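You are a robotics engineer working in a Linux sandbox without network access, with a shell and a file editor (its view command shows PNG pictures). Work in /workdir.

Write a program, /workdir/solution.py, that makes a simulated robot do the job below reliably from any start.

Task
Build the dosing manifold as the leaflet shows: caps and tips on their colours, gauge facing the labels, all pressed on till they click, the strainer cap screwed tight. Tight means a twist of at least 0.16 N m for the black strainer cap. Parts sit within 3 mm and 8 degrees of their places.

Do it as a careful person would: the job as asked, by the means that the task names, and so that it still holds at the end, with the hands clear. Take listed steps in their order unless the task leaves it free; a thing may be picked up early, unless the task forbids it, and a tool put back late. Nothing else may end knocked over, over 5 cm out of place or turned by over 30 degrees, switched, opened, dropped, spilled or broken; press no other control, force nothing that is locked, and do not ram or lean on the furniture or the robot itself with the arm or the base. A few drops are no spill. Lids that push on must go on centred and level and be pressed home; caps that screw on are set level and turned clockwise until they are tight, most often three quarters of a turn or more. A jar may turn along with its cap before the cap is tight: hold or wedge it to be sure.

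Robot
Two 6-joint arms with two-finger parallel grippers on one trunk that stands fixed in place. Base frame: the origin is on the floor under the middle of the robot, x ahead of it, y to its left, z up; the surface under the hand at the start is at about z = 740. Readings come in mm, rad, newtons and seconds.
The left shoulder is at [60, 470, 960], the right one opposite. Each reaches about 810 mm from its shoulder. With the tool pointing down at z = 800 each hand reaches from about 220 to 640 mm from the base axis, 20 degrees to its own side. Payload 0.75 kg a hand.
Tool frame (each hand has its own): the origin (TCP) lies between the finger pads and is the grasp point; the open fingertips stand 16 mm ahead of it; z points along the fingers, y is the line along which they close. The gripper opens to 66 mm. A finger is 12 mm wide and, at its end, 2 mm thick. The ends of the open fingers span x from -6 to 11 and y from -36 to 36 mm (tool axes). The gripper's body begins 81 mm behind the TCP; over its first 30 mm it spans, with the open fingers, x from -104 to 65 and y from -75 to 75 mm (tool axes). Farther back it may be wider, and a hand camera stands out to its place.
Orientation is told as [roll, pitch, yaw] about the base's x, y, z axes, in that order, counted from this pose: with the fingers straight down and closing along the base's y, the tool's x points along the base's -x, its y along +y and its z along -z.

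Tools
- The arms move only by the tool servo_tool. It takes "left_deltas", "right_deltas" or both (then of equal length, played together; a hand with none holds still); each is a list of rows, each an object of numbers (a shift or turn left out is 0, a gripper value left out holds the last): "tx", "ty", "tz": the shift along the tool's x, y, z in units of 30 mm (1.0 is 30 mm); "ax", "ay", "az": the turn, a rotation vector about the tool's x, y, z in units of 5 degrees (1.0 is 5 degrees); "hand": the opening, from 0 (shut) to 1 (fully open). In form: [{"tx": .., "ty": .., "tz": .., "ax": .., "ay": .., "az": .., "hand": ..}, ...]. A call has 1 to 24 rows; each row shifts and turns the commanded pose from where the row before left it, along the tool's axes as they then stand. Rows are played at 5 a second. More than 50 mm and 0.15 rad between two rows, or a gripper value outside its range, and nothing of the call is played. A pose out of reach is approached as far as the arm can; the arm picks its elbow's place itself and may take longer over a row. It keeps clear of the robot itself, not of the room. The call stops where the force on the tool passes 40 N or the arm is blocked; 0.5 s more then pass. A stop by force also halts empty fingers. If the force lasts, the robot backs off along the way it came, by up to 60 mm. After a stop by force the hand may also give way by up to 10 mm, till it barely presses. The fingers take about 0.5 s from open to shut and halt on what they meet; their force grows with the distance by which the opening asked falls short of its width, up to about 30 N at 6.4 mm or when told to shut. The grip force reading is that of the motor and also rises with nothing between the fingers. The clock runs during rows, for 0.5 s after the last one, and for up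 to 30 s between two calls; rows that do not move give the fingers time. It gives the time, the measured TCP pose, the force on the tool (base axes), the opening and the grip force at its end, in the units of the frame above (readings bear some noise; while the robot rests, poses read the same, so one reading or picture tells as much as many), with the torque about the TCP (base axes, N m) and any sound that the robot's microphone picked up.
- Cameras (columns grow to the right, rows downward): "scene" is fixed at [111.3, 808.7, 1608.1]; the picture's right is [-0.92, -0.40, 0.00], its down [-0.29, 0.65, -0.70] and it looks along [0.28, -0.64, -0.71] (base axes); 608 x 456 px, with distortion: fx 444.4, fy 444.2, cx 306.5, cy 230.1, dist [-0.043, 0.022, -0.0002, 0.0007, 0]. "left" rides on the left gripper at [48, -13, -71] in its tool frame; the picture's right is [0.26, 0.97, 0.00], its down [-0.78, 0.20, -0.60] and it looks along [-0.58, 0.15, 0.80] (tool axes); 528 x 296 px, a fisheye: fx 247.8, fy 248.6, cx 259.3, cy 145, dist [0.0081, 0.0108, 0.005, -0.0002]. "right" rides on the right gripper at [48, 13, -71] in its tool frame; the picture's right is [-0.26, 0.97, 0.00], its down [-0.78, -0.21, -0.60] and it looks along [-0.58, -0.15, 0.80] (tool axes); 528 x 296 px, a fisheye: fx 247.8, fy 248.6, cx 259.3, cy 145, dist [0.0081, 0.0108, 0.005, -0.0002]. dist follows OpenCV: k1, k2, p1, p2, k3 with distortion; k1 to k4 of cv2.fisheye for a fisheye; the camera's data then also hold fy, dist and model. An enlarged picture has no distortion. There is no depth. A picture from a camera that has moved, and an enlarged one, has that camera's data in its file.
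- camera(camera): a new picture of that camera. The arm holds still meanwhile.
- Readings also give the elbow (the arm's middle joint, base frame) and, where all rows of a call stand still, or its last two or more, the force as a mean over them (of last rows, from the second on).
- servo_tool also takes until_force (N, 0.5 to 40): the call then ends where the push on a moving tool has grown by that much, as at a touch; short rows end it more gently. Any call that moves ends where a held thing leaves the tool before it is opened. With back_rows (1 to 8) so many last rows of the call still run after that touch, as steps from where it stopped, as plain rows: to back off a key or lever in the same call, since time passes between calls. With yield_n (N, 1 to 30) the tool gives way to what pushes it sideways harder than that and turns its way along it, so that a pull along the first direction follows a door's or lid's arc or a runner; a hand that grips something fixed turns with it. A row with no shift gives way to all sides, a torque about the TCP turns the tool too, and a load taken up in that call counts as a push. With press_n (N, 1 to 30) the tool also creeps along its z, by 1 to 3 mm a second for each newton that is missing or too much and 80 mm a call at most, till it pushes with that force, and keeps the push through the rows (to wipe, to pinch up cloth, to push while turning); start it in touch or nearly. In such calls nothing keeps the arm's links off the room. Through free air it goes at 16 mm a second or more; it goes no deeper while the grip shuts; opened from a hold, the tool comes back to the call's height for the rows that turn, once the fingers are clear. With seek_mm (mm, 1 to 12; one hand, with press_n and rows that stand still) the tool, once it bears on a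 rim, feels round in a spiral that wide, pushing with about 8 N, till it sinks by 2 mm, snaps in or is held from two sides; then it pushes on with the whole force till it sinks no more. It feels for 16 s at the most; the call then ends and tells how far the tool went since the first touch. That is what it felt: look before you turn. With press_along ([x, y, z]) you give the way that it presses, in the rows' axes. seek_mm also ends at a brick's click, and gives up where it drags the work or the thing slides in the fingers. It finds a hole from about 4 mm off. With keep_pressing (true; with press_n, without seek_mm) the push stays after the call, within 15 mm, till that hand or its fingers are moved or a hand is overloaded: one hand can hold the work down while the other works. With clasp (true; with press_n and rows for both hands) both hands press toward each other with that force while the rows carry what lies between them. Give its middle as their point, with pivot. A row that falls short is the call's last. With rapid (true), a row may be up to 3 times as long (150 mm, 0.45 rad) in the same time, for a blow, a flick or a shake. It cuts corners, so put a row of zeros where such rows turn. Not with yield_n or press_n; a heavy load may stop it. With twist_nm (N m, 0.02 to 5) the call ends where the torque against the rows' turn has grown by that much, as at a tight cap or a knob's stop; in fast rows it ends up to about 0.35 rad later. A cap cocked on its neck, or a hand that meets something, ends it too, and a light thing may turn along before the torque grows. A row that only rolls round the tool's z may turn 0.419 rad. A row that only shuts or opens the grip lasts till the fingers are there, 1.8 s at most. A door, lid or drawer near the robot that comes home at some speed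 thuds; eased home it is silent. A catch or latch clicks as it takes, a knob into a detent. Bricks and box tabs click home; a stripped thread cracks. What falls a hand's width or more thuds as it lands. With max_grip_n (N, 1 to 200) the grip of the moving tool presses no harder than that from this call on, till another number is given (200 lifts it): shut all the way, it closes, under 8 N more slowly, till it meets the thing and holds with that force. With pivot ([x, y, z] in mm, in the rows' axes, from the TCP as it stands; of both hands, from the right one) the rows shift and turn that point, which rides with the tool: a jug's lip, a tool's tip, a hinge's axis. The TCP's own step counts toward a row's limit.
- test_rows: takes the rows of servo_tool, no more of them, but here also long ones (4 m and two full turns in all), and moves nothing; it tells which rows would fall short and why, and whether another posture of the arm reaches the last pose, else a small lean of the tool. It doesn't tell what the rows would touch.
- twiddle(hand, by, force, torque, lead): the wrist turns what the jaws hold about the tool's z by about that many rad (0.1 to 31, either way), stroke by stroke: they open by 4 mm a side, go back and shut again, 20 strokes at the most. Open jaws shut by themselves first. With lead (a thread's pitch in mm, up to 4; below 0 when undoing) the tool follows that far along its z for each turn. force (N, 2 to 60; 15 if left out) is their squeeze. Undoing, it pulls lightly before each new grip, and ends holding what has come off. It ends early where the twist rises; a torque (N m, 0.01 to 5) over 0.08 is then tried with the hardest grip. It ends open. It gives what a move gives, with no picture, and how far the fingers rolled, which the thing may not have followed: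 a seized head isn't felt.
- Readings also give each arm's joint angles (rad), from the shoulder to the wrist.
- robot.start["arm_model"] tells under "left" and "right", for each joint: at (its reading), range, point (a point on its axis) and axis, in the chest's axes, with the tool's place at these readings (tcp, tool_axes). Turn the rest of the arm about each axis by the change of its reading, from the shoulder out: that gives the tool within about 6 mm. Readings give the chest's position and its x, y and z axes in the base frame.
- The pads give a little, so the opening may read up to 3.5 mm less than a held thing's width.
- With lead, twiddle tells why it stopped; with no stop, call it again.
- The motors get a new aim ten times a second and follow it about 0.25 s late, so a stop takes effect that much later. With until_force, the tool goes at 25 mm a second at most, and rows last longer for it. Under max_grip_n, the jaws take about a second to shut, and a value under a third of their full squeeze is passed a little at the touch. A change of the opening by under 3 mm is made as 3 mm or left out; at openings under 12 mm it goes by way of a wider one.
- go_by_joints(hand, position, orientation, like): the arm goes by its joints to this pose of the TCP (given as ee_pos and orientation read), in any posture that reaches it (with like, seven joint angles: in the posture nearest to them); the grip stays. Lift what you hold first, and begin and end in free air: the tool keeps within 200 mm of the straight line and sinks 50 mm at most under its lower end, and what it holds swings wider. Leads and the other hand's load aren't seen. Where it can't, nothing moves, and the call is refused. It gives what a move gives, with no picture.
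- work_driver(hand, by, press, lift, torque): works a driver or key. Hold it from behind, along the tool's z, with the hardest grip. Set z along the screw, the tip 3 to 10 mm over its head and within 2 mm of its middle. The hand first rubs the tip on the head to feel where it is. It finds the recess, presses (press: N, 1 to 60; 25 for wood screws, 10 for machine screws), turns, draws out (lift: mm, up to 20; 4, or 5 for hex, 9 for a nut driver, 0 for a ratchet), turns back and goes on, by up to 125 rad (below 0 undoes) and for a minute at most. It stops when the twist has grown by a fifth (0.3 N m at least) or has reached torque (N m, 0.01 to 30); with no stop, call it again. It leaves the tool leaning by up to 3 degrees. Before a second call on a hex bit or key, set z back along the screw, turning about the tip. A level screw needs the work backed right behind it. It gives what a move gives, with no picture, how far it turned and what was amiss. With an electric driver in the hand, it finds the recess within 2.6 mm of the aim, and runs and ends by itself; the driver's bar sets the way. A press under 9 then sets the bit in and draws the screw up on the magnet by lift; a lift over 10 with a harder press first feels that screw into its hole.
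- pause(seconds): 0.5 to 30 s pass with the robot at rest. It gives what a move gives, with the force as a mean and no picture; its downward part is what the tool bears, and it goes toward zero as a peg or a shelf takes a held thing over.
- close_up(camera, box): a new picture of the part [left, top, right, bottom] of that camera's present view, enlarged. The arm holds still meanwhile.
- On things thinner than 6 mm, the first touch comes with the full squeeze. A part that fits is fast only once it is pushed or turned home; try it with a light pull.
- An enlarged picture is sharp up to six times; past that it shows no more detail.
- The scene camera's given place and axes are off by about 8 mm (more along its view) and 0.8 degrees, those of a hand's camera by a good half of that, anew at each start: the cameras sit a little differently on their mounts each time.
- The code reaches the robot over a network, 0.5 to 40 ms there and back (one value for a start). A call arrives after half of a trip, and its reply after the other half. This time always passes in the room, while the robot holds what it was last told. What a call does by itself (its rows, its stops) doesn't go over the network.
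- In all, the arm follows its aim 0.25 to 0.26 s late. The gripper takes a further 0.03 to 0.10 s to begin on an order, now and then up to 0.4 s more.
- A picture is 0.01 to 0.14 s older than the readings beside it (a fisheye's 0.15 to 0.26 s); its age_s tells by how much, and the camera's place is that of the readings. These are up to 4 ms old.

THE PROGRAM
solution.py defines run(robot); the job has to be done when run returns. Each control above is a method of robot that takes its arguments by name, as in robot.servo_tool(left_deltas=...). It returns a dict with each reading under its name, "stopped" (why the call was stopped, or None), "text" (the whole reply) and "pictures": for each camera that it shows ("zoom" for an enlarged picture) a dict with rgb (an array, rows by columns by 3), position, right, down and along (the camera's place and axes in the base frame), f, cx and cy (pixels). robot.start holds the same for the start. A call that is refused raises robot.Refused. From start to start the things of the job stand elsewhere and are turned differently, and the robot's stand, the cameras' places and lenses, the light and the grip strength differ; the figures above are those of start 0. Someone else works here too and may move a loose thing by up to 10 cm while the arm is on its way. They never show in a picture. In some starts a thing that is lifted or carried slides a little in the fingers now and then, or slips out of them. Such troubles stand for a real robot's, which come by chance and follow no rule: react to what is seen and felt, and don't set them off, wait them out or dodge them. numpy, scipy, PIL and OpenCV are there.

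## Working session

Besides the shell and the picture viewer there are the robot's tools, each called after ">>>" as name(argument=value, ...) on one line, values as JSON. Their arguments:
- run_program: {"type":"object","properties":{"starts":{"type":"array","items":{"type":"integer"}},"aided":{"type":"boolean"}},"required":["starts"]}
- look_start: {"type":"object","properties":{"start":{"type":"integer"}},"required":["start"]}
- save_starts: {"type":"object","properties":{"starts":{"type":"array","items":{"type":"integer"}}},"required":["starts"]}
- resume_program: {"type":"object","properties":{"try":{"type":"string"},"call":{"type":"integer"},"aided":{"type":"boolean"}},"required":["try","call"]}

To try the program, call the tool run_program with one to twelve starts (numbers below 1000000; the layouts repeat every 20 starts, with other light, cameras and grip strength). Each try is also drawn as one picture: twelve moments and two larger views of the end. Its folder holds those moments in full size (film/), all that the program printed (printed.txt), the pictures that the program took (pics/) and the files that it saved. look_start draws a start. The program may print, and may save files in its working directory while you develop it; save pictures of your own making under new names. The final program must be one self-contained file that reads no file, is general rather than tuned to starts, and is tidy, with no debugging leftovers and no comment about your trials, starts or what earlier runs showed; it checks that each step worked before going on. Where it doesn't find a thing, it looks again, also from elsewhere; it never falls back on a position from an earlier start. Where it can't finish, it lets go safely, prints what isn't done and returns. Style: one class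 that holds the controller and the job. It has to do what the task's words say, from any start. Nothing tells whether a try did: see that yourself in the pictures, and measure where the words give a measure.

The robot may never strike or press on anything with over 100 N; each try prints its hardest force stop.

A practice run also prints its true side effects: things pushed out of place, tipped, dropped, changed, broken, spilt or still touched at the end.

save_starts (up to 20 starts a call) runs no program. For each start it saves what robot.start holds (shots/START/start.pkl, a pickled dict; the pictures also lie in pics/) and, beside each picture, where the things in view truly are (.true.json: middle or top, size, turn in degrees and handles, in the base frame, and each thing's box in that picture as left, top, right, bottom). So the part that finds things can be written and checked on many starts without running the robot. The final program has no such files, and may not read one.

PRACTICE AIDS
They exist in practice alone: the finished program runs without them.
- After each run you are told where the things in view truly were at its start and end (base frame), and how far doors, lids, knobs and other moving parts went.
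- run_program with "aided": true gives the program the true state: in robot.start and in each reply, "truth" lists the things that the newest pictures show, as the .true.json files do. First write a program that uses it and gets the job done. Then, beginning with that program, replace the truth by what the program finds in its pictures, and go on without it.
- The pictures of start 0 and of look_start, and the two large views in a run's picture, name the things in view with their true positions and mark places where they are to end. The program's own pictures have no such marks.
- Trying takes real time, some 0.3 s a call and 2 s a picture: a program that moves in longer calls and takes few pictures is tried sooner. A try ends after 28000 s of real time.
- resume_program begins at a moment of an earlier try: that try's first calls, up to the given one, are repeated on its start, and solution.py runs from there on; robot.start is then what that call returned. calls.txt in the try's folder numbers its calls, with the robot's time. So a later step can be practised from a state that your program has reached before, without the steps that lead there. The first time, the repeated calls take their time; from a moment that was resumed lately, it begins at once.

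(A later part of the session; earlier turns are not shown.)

```bash
cd /workdir/dev; ls; wc -l p*.py; cat p4_arm.py
```

```text
an10.py
an11.py
an12.py
an3.py
an4.py
an6.py
an7.py
an8.py
an9.py
bak7
bak8
ck.py
ctl0.py
dbg.py
dims.py
dims2.py
e1.py
e2.py
e3.py
e4.py
e5.py
e6.py
e7.py
e8.py
e9.py
err.pkl
f1.py
f2.py
f3.py
fing.py
fing2.py
fp.py
g1.py
g2.py
geo.py
geo2.py
h1.py
h2.py
h3.py
h4.py
h5.py
h6.py
h7.py
inj.py
jl.py
lib0.py
mc1.py
mc2.py
mk.sh
mod0.py
off.py
old5
p1_geometry.py
p2_vision.py
p3_models.py
p4_arm.py
p4_arm_old.py
p5_exp.py
p5_job.py
p6_run.py
pl.py
plot.py
pr.py
show.py
st.py
st2.py
summ.py
t_probe.py
t_wake.py
t_wake2.py
util.py
vis0.py
x1.py
x2.py
x3.py
x4.py
x5.py
x6.py
x7.py
   120 p1_geometry.py
   271 p2_vision.py
   331 p3_models.py
   417 p4_arm.py
   348 p4_arm_old.py
    84 p5_exp.py
   462 p5_job.py
     4 p6_run.py
    25 pl.py
    23 plot.py
     9 pr.py
  2094 total
# ---------------------------------------------------------------- the job

FAST, SLOW, CREEP = 36., 6., 2.5                                  # mm in a row
STIFFNESS = np.array([55., 250., 250., 11., 80., 12.])            # N m / rad of each joint
REACH, FULL_REACH = 592., 598.                                    # mm from shoulder to wrist
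STAND = np.array([170., 826.])                                    # mm of x and z: the edge of the robot's stand
LOWEST_LIFT = 1.215                                               # rad of the shoulder
WIDE_BOX, GAP_BOX = [110, 0, 406, 296], [172, 0, 348, 176]
BENCH, HIGH, BESIDE = 745., 1170., 450.                           # mm of z, z and y
LOOKOUTS = [(530, -150), (530, -320), (530, 20), (530, 190)]
MIDWAY = 350.                                                     # mm of x that both hands reach with ease
OPEN = 66.
SPINS = np.array([frame(rotation=turn(angle * UP)) for angle in np.radians(range(0, 360, 6))])
THREAD_LEAD, STROKE, FIRM_TWIST = 2., 2.6, .3                     # mm in a turn, rad, N m


class ManifoldBuilder:
    """Holds the arms' controller, what has been seen of the kit, and the steps of the job."""

    def __init__(self, robot):
        self.robot = robot
        self.reading = robot.start
        self.arms = [self.new_arm('left', 1), self.new_arm('right', -1)]
        self.parts = kit()
        self.manifold = None
        self.holders = []
        self.spots = []
        self.clicked = False

    def new_arm(self, side, sign):
        arm = Record(side=side, sign=sign, shoulder=np.array(self.reading['chest position']) + [60, sign * 470, 0],
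                     part=None, hold=None, source=None, site=None, drift=20.,
                     lens=self.reading['pictures'][side], camera_error=np.eye(4),
                     offsets=np.zeros(6), shift=np.zeros(3), doubt=np.diag([.03 ** 2] * 6 + [15. ** 2] * 3))
        arm.command = self.read_pose(arm)
        arm.camera = inverse(arm.command) @ camera_pose(arm.lens)
        return arm

    # ------------------------------------------------------------ where an arm is, and moving it

    def read(self, arm, name):
        return np.array(self.reading[f'{arm.side}_{name}'], float)

    def read_pose(self, arm):
        rotation = Rotation.from_euler('xyz', self.read(arm, 'orientation')).as_matrix()
        return frame(self.read(arm, 'ee_pos'), rotation @ FINGERS_DOWN)

    def joints(self, arm):
        return backward(self.read_pose(arm), arm.shoulder)

    def tool(self, arm):
        """Where the tool truly is, by the readings and the errors seen so far."""
        return forward(self.joints(arm) + arm.offsets, arm.shoulder + arm.shift)[0]

    def solve(self, arm, tool):
        """The joint readings at which the tool truly has this pose."""
        return backward(tool, arm.shoulder + arm.shift) - arm.offsets

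    def calibrate(self, arm, seen):
        """Kalman update of the joints' offsets and the arm's shift from a tool pose that was seen."""
        arm.doubt += np.diag([.003 ** 2] * 6 + [1.] * 3)
        for _ in range(3):
            tool, jacobian = forward(self.joints(arm) + arm.offsets, arm.shoulder + arm.shift)
            slopes = np.c_[jacobian, np.eye(6, 3)]
            noise = np.diag([.05 ** 2] * 3 + [.0005 ** 2] * 3)
            gain = arm.doubt @ slopes.T @ np.linalg.inv(slopes @ arm.doubt @ slopes.T + noise)
            step = gain @ np.r_[seen[:3, 3] - tool[:3, 3], turn_vector(seen[:3, :3] @ tool[:3, :3].T)]
            arm.offsets, arm.shift = arm.offsets + step[:6], arm.shift + step[6:]
        arm.doubt -= gain @ slopes @ arm.doubt

    def holding_command(self, arm):
        """The command that just bears the arm's weight where it is, as it stands after a stop."""
        joints = self.joints(arm)
        return forward(joints + trailing(joints)[0], arm.shoulder)[0]

    def call(self, control, **arguments):
        """Uses one of the robot's controls, keeps its readings and listens for a click."""
        self.reading = control(**arguments)
        self.clicked |= 'heard: snap' in self.reading['text']

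    def emptied(self, arm):
        return arm.part is not None and self.read(arm, 'width') < .5 * arm.part.shape.radius

    def play(self, arm, commands, opening=None):
        """Leads the commanded pose through some poses, then sets the fingers. Returns False after a stop."""
        rows, poses = [], [arm.command]
        for goal in commands + 3 * commands[-1:]:
            whole = inverse(poses[-1]) @ goal
            for left in range(int(max(norm(whole[:3, 3]), 340 * norm(turn_vector(whole[:3, :3]))) / 48) + 1, 0, -1):
                poses.append(between(poses[-1], goal, 1 / left))
                step = inverse(poses[-2]) @ poses[-1]
                values = np.r_[step[:3, 3] / 30, np.degrees(turn_vector(step[:3, :3])) / 5].round(6)
                rows.append(dict(zip(('tx', 'ty', 'tz', 'ax', 'ay', 'az'), values.tolist())))
        if opening is not None:
            rows[-4]['hand'] = float(min(opening / OPEN, 1))
        for first in range(0, len(rows), 24):
            self.call(self.robot.servo_tool, **{f'{arm.side}_deltas': rows[first:first + 24]})
            arm.command = poses[min(first + 24, len(rows))]
            short = 'would meet the robot' in self.reading['text']
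            if short or self.reading['stopped']:
                arm.command, arm.drift = self.holding_command(arm), 20.
            if self.emptied(arm):
                raise RuntimeError('it slipped out of the fingers')
            if short:
                raise RuntimeError(f'the {arm.side} arm stopped short of the robot itself')
            if self.reading['stopped']:
                return False
        return True

    def move(self, arm, *poses, step=FAST, push=None, opening=None):
        """Moves the tool straight through true poses, leading each joint by its sag and friction.

        With push (N, downward) the tool is taken to be in touch with something; 0 relaxes it.
        """
        joints, start = self.joints(arm), self.tool(arm)
        ways, commands = np.zeros(6), []
        for end in poses:
            length = max(norm(end[:3, 3] - start[:3, 3]), 250 * norm(turn_vector(start[:3, :3].T @ end[:3, :3])), 1e-6)
            gone = 0
            while gone < length:
                gone = min(length, gone + min(step, 4 + 2 * gone, 2.5 + .55 * (length - gone)))
                goal = self.solve(arm, between(start, end, gone / length))
                ways, joints = np.where(abs(goal - joints) > 1e-5, np.sign(goal - joints), ways), goal
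                sag, friction = trailing(goal)
                if push is not None:
                    jacobian = forward(goal, arm.shoulder)[1]
                    sag = sag - push * jacobian[2] / 1000 / STIFFNESS
                    ways = np.clip(np.linalg.solve(jacobian, [0, 0, -3000, 0, 0, 0]), -1, 1) * (push > 0)
                commands.append(forward(goal + sag + ways * friction, arm.shoulder)[0])
            start, arm.drift = end, arm.drift + .03 + (length / 120) ** 2
        done = self.play(arm, commands, opening)
        if push is None:
            if not done:
                raise RuntimeError(f'the {arm.side} arm was stopped: {self.reading["stopped"]}')
            # Each row is aimed with some noise, so a miss is only partly put down to the command.
            arm.drift /= 1 + arm.drift
            implied = forward(self.joints(arm) + sag + ways * friction, arm.shoulder)[0]
            arm.command = between(arm.command, implied, arm.drift)

    def home_in(self, arm, goal, tolerance, point=PINCH, tries=5):
        """Repeats a fine move until a point of the tool is within so many mm of its aim, sideways and in height."""
        for _ in range(tries):
            miss = moved(self.tool(arm), point) - moved(goal, point)
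            if norm(miss[:2]) < tolerance[0] and abs(miss[2]) < tolerance[1]:
                return
            self.move(arm, goal, step=SLOW)

    def grip(self, arm, opening):
        self.play(arm, [arm.command], opening)
        self.call(self.robot.pause, seconds=.5)

    # ------------------------------------------------------------ looking

    def look(self, arm, centre=None, radius=None, box=WIDE_BOX):
        """A view from a hand's camera, enlarged round a point if one is given, with the fingers masked."""
        tool = self.tool(arm)
        if centre is not None:
            camera = Record(lens=arm.lens, pose=tool @ arm.camera_error @ arm.camera)
            half = int(np.clip(arm.lens['f'] * radius / norm(centre - camera.pose[:3, 3]), 40, 148))
            u, v = np.clip(pixels(camera, centre), half, np.array(arm.lens['rgb'].shape[1::-1]) - half).astype(int)
            box = [int(edge) for edge in (u - half, v - half, u + half, v + half)]
        picture = self.robot.close_up(camera=arm.side, box=box)['pictures']['zoom']
        view = make_view(picture, tool @ arm.camera_error @ inverse(self.read_pose(arm)) @ camera_pose(picture))
        return blocked_by(view, *finger_hulls(tool, self.read(arm, 'width')))

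    def find_camera_error(self, arm):
        """Finds how the camera sits on the hand from the fingers in its picture."""
        view, tool = self.look(arm), self.tool(arm)
        view.blocked[:] = 0
        model = finger_model(self.read(arm, 'width'))
        pose = search(view, [shifted(tool, depth * view.pose[:3, 2]) for depth in range(-12, 13, 3)], model, 13, .6)
        pose, quality, _ = fit([view], pose, model, [5, 5, 5, .006, .006, .006], 1.2)
        if quality > .7:
            arm.camera_error = inverse(pose) @ tool @ arm.camera_error
        return quality > .7

    def register(self, arm, views, focus=np.zeros(3), rough=False):
        """Ties the arm, and its views, to the manifold as these views show it."""
        seen = views
        if arm.part:
            seen = [blocked_by(view, *part_hulls(arm.part.shape, self.tool(arm) @ arm.hold)) for view in views]
        pose = fit_manifold(seen, self.manifold, [part for part in self.parts if part.state in ('set', 'home')],
                            focus, rough)
        if pose is None:
            return False
        correction = self.manifold @ inverse(pose)
        self.calibrate(arm, correction @ self.tool(arm))
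        for view in views:
            view.pose = correction @ view.pose
        return True

    def see_resting(self, view, part, reach=8.):
        """Refines where a loose part rests and, if it fell, which end is which. Returns whether it is there."""
        shape, pose, fits = part.shape, part.pose, []
        plumb = turned_about(moved(pose, shape.grip * UP), np.cross(pose[:3, 2], UP)) @ pose
        guesses = [(plumb, .01)] if upright(pose) else []
        if part.fallen:
            guesses += [(pose, .15)] + [(pose @ turned_about(shape.height / 2 * UP, [0, np.pi, 0]), .15)] * shape.round
        for pose, tilt in guesses:
            sight = unit(pose[:3, 3] - view.pose[:3, 3])
            pose = search(view, [shifted(pose, depth * sight) for depth in (-reach / 2, 0, reach / 2)],
                          part_model(shape, pose, shape.holder), reach, .8)
            pose, quality, count = fit_part(view, pose, shape, shape.holder, 5, tilt, 1.2 + 6 * tilt)
            fits.append((quality * (count > 30) - .04 * len(fits), pose))
        quality, pose = best_first(fits)[0]
        there = quality > .75 or quality > .5 and (upright(pose) or has_colour(view, pose, shape))
        if there:
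            part.pose = pose
        return there

    def see_held(self, arm, view):
        """Refines how the part sits between the fingers. Returns whether it was made out."""
        shape, tool = arm.part.shape, self.tool(arm)
        best, quality, _ = fit_part(view, tool @ arm.hold, shape, None, 3, .06, 1)
        needed = quality + .1
        for swing in np.radians([0, -10, 10, -20, 20] if quality < .8 else []):
            pose = turned_about(moved(tool, PINCH), swing * tool[:3, 1]) @ tool @ arm.hold
            pose = search(view, [shifted(pose, depth * view.pose[:3, 2]) for depth in (-4, 0, 4)],
                          part_model(shape, pose), 10, .8)
            pose, share, _ = fit_part(view, pose, shape, None, 3, .06, 1)
            if share > needed:
                best, quality, needed = pose, share, share
        if quality > .45:
            arm.hold = inverse(tool) @ best
        return quality > .45

    # ------------------------------------------------------------ planning

    def station(self, part, height=0.):
        return self.manifold @ frame(part.station + height * UP)

    def obstacles(self, part):
        """All that stands about but the part and its own fitting, as rows of x, y, radius and top."""
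        fixed = [(x, y, radius, top) for x, y, _, _, solids in fittings() for radius, _, top in solids
                 if part is None or norm(part.station[:2] - [x, y]) > 1]
        rows = self.holders + [(*moved(self.manifold, [x, y, 0])[:2], radius, self.manifold[2, 3] + top)
                               for x, y, radius, top in fixed + [INLET_NUT]]
        for other in self.parts:
            beneath = part is not None and other.state == 'home' and norm(other.station - part.station) < 1
            if other is not part and other.pose is not None and not beneath:
                x, y, z = middle(other.shape, other.pose)
                radius, half, slant = other.shape.radius, other.shape.height / 2, norm(other.pose[:2, 2])
                rows.append((x, y, max(radius, np.hypot(radius, half) * slant),
                             z + half * abs(other.pose[2, 2]) + radius * slant))
        return np.array(rows)

    def clearance(self, arm, tool, opening, obstacles):
        spheres = hand_spheres(opening, arm.camera[:3, 3])
        points, radii = moved(tool, spheres[:, :3]), spheres[:, 3]
        local = moved(inverse(self.manifold), points)
        beside = np.c_[norm(points[:, None, :2] - obstacles[:, :2]) - obstacles[:, 2],
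                       (abs(local[:, :2]) - BLOCK_HALF_SIZE).max(1)]
        above = np.c_[points[:, 2:] - obstacles[:, 3], local[:, 2]]
        gaps = np.hypot(np.maximum(beside, 0), np.maximum(above, 0)) + np.minimum(np.maximum(beside, above), 0)
        return min((gaps - radii[:, None]).min(), (local[:, 2] + BLOCK_HEIGHT - radii)[radii > 0].min())

    def meets_stand(self, arm, joints):
        """Whether the hand comes too near the robot's own stand at these joint angles, or on its way there."""
        spheres = np.vstack([hand_spheres(48, arm.camera[:3, 3]), (0, 0, -175, 52)])
        points = moved(forward(joints, arm.shoulder)[0], [spheres[:, :3] - back * UP for back in (0, 30, 60)])
        return (norm(np.maximum(points[..., ::2] - STAND, 0)) < spheres[:, 3] + 14).any()

    def stretch(self, arm, tool):
        return norm(moved(tool, [0, 0, -WRIST]) - arm.shoulder - arm.shift)

    def bearing(self, arm, point):
        return np.degrees(np.arctan2(*(point - arm.shoulder - arm.shift)[1::-1]))

    def stance(self, arm, part, at, hold, headroom, reach=REACH):
        """The cost of the best tool pose that has the part, so held, at a pose, and that tool pose or None."""
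        shape, obstacles, best = part.shape, None, (np.inf, None)
        spins = SPINS if shape.round else SPINS[:1]
        poses = at @ spins @ inverse(hold)
        headings = np.degrees(np.arctan2(-poses[:, 0, 1], poses[:, 1, 1]))
        asides = abs((headings - self.bearing(arm, at[:3, 3]) + 180) % 360 - 180)
        costs = .03 * asides + .1 * np.maximum(asides - 60, 0) + 20 * abs(poses[:, 2, 1]) * shape.round
        for k in np.argsort(costs):
            pose, cost = poses[k], costs[k]
            if cost > best[0] or asides[k] > 115 or pose[2, 2] > -.35 or shape.round and abs(pose[2, 1]) > .25:
                continue
            joints = self.solve(arm, pose)
            stretch = max(self.stretch(arm, pose), self.stretch(arm, raised(pose, headroom)))
            awkward = joints[1] > LOWEST_LIFT or joints[4] > 2.1 or joints[4] * np.cos(joints[3]) < .25
            if awkward or not 220 < stretch < reach or self.meets_stand(arm, joints):
                continue
            obstacles = self.obstacles(part) if obstacles is None else obstacles
            gap = self.clearance(arm, pose, 2 * shape.radius + 10, obstacles)
            cost += max(0, 10 - gap) + .1 * max(0, stretch - REACH + 20, 400 * (joints[1] - LOWEST_LIFT) + 20)
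            if gap > (1 if reach <= REACH else 0) and cost < best[0]:
                best = (cost, pose)
        return best

    def reach_for(self, arm, part, at, hold, headroom):
        """The tool pose of the best stance."""
        tool = self.stance(arm, part, at, hold, headroom, FULL_REACH)[1]
        if tool is None:
            raise RuntimeError('the hand cannot get there')
        return tool

    def route(self, part, start, holds, sites, headroom=20, reach=REACH):
        """The cheapest way to take a part from a pose to one of some sites: its cost, arm, hold and site."""
        best = (np.inf, None, None, None)
        for cost, hold in holds:
            for arm in self.arms:
                taking = cost + (self.stance(arm, part, start, hold, 20)[0] if cost < best[0] else 0)
                for extra, site in sites:
                    if taking + extra < best[0]:
                        total = taking + extra + self.stance(arm, part, site, hold, headroom, reach)[0]
                        best = (total, arm, hold, site) if total < best[0] else best
        return best

    # ------------------------------------------------------------ getting about

    def lowest(self, arm, tool):
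        """The height of the lowest point of the hand and of what it holds."""
        spheres = hand_spheres(self.read(arm, 'width'), arm.camera[:3, 3])
        height = (moved(tool, spheres[:, :3])[:, 2] - spheres[:, 3]).min()
        return min(height, (tool @ arm.hold)[2, 3]) if arm.part else height

    def overhead(self, arm, tool):
        """A pose above this one, clear of everything that stands about and within reach."""
        top = BENCH + 150 if self.manifold is None else self.obstacles(arm.part)[:, 3].max()
        pose = raised(tool, max(0, top + 30 - self.lowest(arm, tool)))
        inward = unit((arm.shoulder - pose[:3, 3]) * [1, 1, 0])
        return shifted(pose, max(0, self.stretch(arm, pose) - FULL_REACH + 4) * inward)

    def travel(self, arm, goal, opening=None):
        """Takes the hand over everything to a pose, with the other arm out of the way."""
        for other in self.arms:
            if other is not arm:
                self.park(other)
        here, above = self.overhead(arm, self.tool(arm)), self.overhead(arm, goal)
        detour = [self.rest_pose(arm)] * int(norm(turn_vector(here[:3, :3].T @ above[:3, :3])) > 1.5)
        self.move(arm, here, *detour, above, opening=opening)
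        if not np.allclose(above, goal):
            self.move(arm, goal, step=15)

    def rest_pose(self, arm):
        return frame(arm.shoulder + [240, -arm.sign * 170, -10], leaning(-arm.sign * 35, 0))

    def park(self, arm):
        if norm(self.tool(arm)[:3, 3] - self.rest_pose(arm)[:3, 3]) > 60:
            self.move(arm, self.overhead(arm, self.tool(arm)), self.rest_pose(arm))

    def feel_along(self, arm, axis, goal, stride):
        """Takes the hand along a base axis, in steps too short to press hard, until it is there or is held up."""
        for _ in range(40):
            tool = self.tool(arm)
            step = np.clip(goal - tool[axis, 3], -stride, stride) * np.eye(3)[axis]
            if norm(step) < 8:
                return
            with suppress(RuntimeError):
                self.move(arm, shifted(tool, step), step=SLOW)
            if (self.tool(arm) - tool)[:3, 3] @ unit(step) < norm(step) - stride / 3:
                self.move(arm, tool, step=SLOW)
                return

    def hemmed_in(self, arm):
        """Whether the hand is low beside the bench, where unseen things may stand."""
        _, y, z = self.tool(arm)[:3, 3]
        return abs(y) > BESIDE and z < HIGH - 15

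    def wake(self, arm):
        """Brings an arm to its rest pose. From beside the bench it first feels its way up, in or back."""
        rest = self.rest_pose(arm)
        for way in 3 * [(2, HIGH, 11), (1, arm.sign * (BESIDE - 30), 25), (0, rest[0, 3], 15)]:
            if self.hemmed_in(arm):
                self.feel_along(arm, *way)
        if self.hemmed_in(arm):
            raise RuntimeError(f'the {arm.side} hand is caught')
        self.move(arm, frame([*rest[:2, 3], max(self.tool(arm)[2, 3], 1050)], FINGERS_DOWN), rest, opening=OPEN)

    def vantage(self, arm, point, distance):
        """A tool pose from which the camera sees a point in the gap between the fingers, or None."""
        camera = arm.camera_error @ arm.camera
        target = moved(camera, distance * unit(np.array([0, -.25, 1])))
        for share in np.linspace(.2, 1.6, 8):
            axes = leaning(min(share, 1) * self.bearing(arm, point), 12 * share ** 2)
            tool = frame(point - axes @ target, axes)
            if 270 < self.stretch(arm, tool) < REACH:
                return tool
        return None

    def look_over(self, arm, point, distance):
        """Takes the open hand to where it overlooks a point. Returns whether it got there."""
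        tool = self.vantage(arm, point, distance)
        if tool is not None:
            self.travel(arm, tool, OPEN)
        return tool is not None

    def arm_over(self, point, distance=330.):
        """Has the nearer hand that can get there overlook a point. Returns its arm, or None."""
        arms = sorted(self.arms, key=lambda arm: norm(point - arm.shoulder))
        return next((arm for arm in arms if self.look_over(arm, point, distance)), None)

    def find_manifold(self):
        """Finds the manifold, which sets the world frame, and ties both arms to it."""
        for point in LOOKOUTS:
            arm = self.arm_over(np.array([*point, BENCH]))
            if arm:
                view = self.look(arm)
                pose = spot_manifold(view, BENCH + BLOCK_HEIGHT)
                pose = None if pose is None else fit_manifold([view], pose, [], np.zeros(3), True)
                if pose is not None:
                    pose = turned_about(moved(self.tool(arm), -WRIST * UP), np.cross(pose[:3, 2], UP)) @ pose
                    self.manifold = levelled(pose)
                    return all(self.tie_to_manifold(each) for each in sorted(self.arms, key=lambda a: a is not arm))
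        return False

    def tie_to_manifold(self, arm):
        """A hand's look at the manifold that shows how far off its readings are."""
        for aside, distance in ((30, 230), (70, 280), (0, 330)):
            point = self.manifold[:3, 3] + [0, arm.sign * aside, 0]
            if self.look_over(arm, point, distance) and self.register(arm, [self.look(arm)], rough=True):
                return True
        return False
```

```bash
cd /workdir/dev; cat t_wake.py; echo ------; cat t_wake2.py; echo ------; cat p6_run.py; echo -----; cat dbg.py; cat mk.sh
```

```text
def run(robot):
    b = ManifoldBuilder(robot)
    arm = b.arms[0]
    try: b.wake(arm)
    except RuntimeError as e: builtins.print(e)
    builtins.print('end', b.tool(arm)[:3, 3])
------

def run(robot):
    b = ManifoldBuilder(robot)
    arm = b.arms[0]
    arm.command = b.holding_command(arm); arm.drift = 0
    start = b.tool(arm)
    builtins.print('tip', moved(start, [5, 34, 16]))
    def go(name, pose):
        try: b.move(arm, pose, step=SLOW, push=None)
        except RuntimeError as e: builtins.print('stop')
        arm.drift = 0
        builtins.print(name, moved(b.tool(arm), [5, 34, 16]) - moved(start, [5, 34, 16]), np.degrees(turn_vector(start[:3, :3].T @ b.tool(arm)[:3, :3])), b.read(arm, 'contact_force'), b.read(arm, 'ft_torque'), b.read(arm, 'width'))
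        return (moved(b.tool(arm), [5, 34, 16]) - moved(start, [5, 34, 16]))[2] > 5
    for axis, angles in ((2, (10, -10, 20, -20, 30, -30, 0)), (0, (10, -10, 20, -20, 0)), (1, (10, -10, 20, -20, 0))):
        for angle in angles:
            if go('%d %d' % (axis, angle), raised(start, 7) @ turned_about(np.array([5, 34, 16.]), np.radians(angle) * np.eye(3)[axis])): return
------


def run(robot):
    ManifoldBuilder(robot).build()
-----

np.set_printoptions(linewidth=220, suppress=True, precision=1, floatmode='fixed')
import pickle, builtins, zlib, base64, time, copy, sys, traceback
DBG = Record(n=0, calls=0, tag='', heard='', depth=0, part=None, hook=None)
LOG, FITS = open('log.txt', 'w'), open('fits.pkl', 'wb')
def print(*a, **k):
    builtins.print(*a, file=LOG, flush=True)
    if sys.exc_info()[0] in (IndexError, KeyError): builtins.print(traceback.format_exc()[-600:])
    if not str(a[0]).startswith((' ', '==')): builtins.print(*a)
_make_view = make_view
def make_view(picture, pose):
    DBG.n += 1; picture['n'] = DBG.n
    pickle.dump(('pic', DBG.n, {k: v for k, v in picture.items() if k != 'rgb'}, cv2.imencode('.jpg', picture['rgb'][..., ::-1], [1, 96, cv2.IMWRITE_JPEG_SAMPLING_FACTOR, cv2.IMWRITE_JPEG_SAMPLING_FACTOR_444])[1].tobytes(), pose), FITS); FITS.flush()
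    return _make_view(picture, pose)
_part_model = part_model
def part_model(shape, *a):
    m = _part_model(shape, *a); m.what = ('part', shape.kind, shape.colour, a); return m
_manifold_model = manifold_model
def manifold_model(mounted=()):
    m = _manifold_model(mounted); m.what = ('manifold', [p.name for p in mounted]); return m
_fit = fit
def fit(views, pose, model, *a, **k):
    r = _fit(views, pose, model, *a, **k); what = getattr(model, 'what', ('fingers',)); caller = sys._getframe(1).f_code.co_name; caller = sys._getframe(2).f_code.co_name if caller == 'fit_part' else caller
    if caller != 'detect' or r[1] > .5:
        pickle.dump(('fit', caller, what, [(v.lens['n'], v.pose, zlib.compress(v.blocked.tobytes())) for v in views], pose, a, r), FITS); FITS.flush()
    if caller not in ('detect', 'fit_mounted'):
        pv = a[2] if len(a) > 2 else np.zeros(3)
        print('      fit', caller, what[1] if what[0] == 'part' else '', [v.lens['n'] for v in views], 'q %.2f' % r[1], r[2], 'd', moved(r[0], pv) - moved(pose, pv))
    return r
_fit_mounted = fit_mounted
def fit_mounted(view, seat, shape):
    r = _fit_mounted(view, seat, shape); miss = inverse(seat) @ r[0]
    print(' FINAL', DBG.part, '%.2f' % r[1], miss[:3, 3], np.degrees(turn_vector(miss[:3, :3])), view.lens['n']); return r
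def odd(text): return [l[:150] for l in text.split('\n') if l and not l.startswith(('left_', 'right_', 'chest', 't:', 'stops so far', 'left joints', 'right joints'))]
def wrap(name):
    def deco(g):
        f = getattr(ManifoldBuilder, name); setattr(ManifoldBuilder, name, lambda self, *a, **k: g(f, self, *a, **k))
    return deco
def nom(b, pose): return frame([490, -65, 790]) @ inverse(b.manifold) @ pose
@wrap('move')
def _(f, self, arm, *poses, **k):
    d = norm(self.tool(arm)[:3, 3] - poses[-1][:3, 3]); DBG.heard = ''
    try: f(self, arm, *poses, **k)
    finally: print('    move %.0f' % self.reading['t'], arm.side[0], 'd %.0f' % d, 'push %s' % k['push'] if k.get('push') is not None else '', 'err', self.tool(arm)[:3, 3] - poses[-1][:3, 3], 'F', self.read(arm, 'contact_force'), 'w', self.read(arm, 'width'), odd(DBG.heard) or '', self.foot(arm) if (arm.part or 'push' in k) and arm.site is not None and norm(self.foot(arm)[:2]) < 20 else '')
@wrap('sight')
def _(f, self, arm, *a):
    try: f(self, arm, *a)
    finally:
        local = inverse(arm.site) @ self.tool(arm) @ arm.hold
        print('   SIGHT foot', local[:3, 3], 'tilt', np.degrees(local[:2, 2]), 'grip at', moved(inverse(arm.hold), PINCH), 'lean %.1f' % angle_between(arm.hold[:3, 2], -UP), 'stretch %.0f' % self.stretch(arm, self.tool(arm)))
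@wrap('twist')
def _(f, self, arm):
    r = f(self, arm); print('  TW %.2f %.3f' % (self.joints(arm)[5], r)); return r
@wrap('plan')
def _(f, self, part):
    t = time.time(); arm, hold, site = r = f(self, part)
    print('==', part.name, arm.side, 'lean %.0f' % np.degrees(np.arctan2(-hold[0, 2], -hold[2, 2])), middle(part.shape, nom(self, part.pose)), nom(self, site)[:3, 3], 't %.0f' % self.reading['t'], *([] if upright(part.pose) else ['axis', part.pose[:3, 2], '->', site[:3, 2]]), 'cpu %.0f' % (time.time() - t)); return r
@wrap('finish')
def _(f, self, part):
    print('== finish', part.name, 'lean 0'); f(self, part)
@wrap('locate')
def _(f, self, part):
    print('  LOCATE', part.name, part.fallen, part.last); f(self, part); print('  LOCATED', middle(part.shape, nom(self, part.pose)), part.pose[:3, 2], '%.2f' % part.quality, DBG.n)
@wrap('advance')
def _(f, self, part):
    if DBG.part != part.name or part.fallen: checkpoint(self, part.name)
    DBG.part = part.name; return f(self, part)
@wrap('prepare')
def _(f, b):
    r = f(b)
    if r: print(' found', [(p.name[:9], None if p.pose is None else np.rint(nom(b, p.pose)[:3, 3]).astype(int).tolist(), round(float(p.quality), 2)) for p in b.parts], len(b.spots))
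    return r
class Counted:
    def __init__(self, robot): self._r = robot; self.start = robot.start; self.Refused = robot.Refused
    def __getattr__(self, name):
        f = getattr(self._r, name)
        def g(**k):
            DBG.calls += 1; r = f(**k); DBG.heard += r['text'] + '\n' if name != 'close_up' else ''; return r
        return g
@wrap('__init__')
def _(f, self, robot): f(self, Counted(robot))
def checkpoint(b, name):
    state = {k: v for k, v in vars(b).items() if k not in ('robot', 'reading')}
    lenses = [arm.lens for arm in b.arms]
    for arm in b.arms: arm.lens = {**arm.lens, 'rgb': np.zeros((296, 528, 0))}
    open('ck_%04d.pkl' % DBG.calls, 'wb').write(pickle.dumps(state))
    for arm, lens in zip(b.arms, lenses): arm.lens = lens
    print('  CHECKPOINT', DBG.calls, name)
def restore(robot, blob):
    b = ManifoldBuilder.__new__(ManifoldBuilder); vars(b).update(pickle.loads(zlib.decompress(base64.b64decode(blob))))
    b.robot = Counted(robot); b.reading = robot.start if 'left_ee_pos' in robot.start else robot.pause(seconds=.5)
    return b
def nominal(b, sides=('left', 'right')):
    spots = [(615, 205), (615, 140), (615, -270), (615, -335), (450, -275), (450, 145), (450, -350), (450, 220), (525, 220), (525, -350), (525, 150), (525, -280), (625, 60), (625, -65), (625, -185)]
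    b.manifold = frame([490, -65, 790]); b.spots = [frame([x, y, 750]) for x in (350, 330, 310) for y in (0, 20, -20, 40, -40)]
    for part, xy in zip(b.parts, spots): part.pose = frame([*xy, 750]); part.quality = .7
    for arm in b.arms: b.wake(arm); b.find_camera_error(arm)
    for arm in b.arms:
        if arm.side in sides: b.tie_to_manifold(arm)
#!/bin/sh
cd /workdir/dev; cat "$@" > ../solution.py
```

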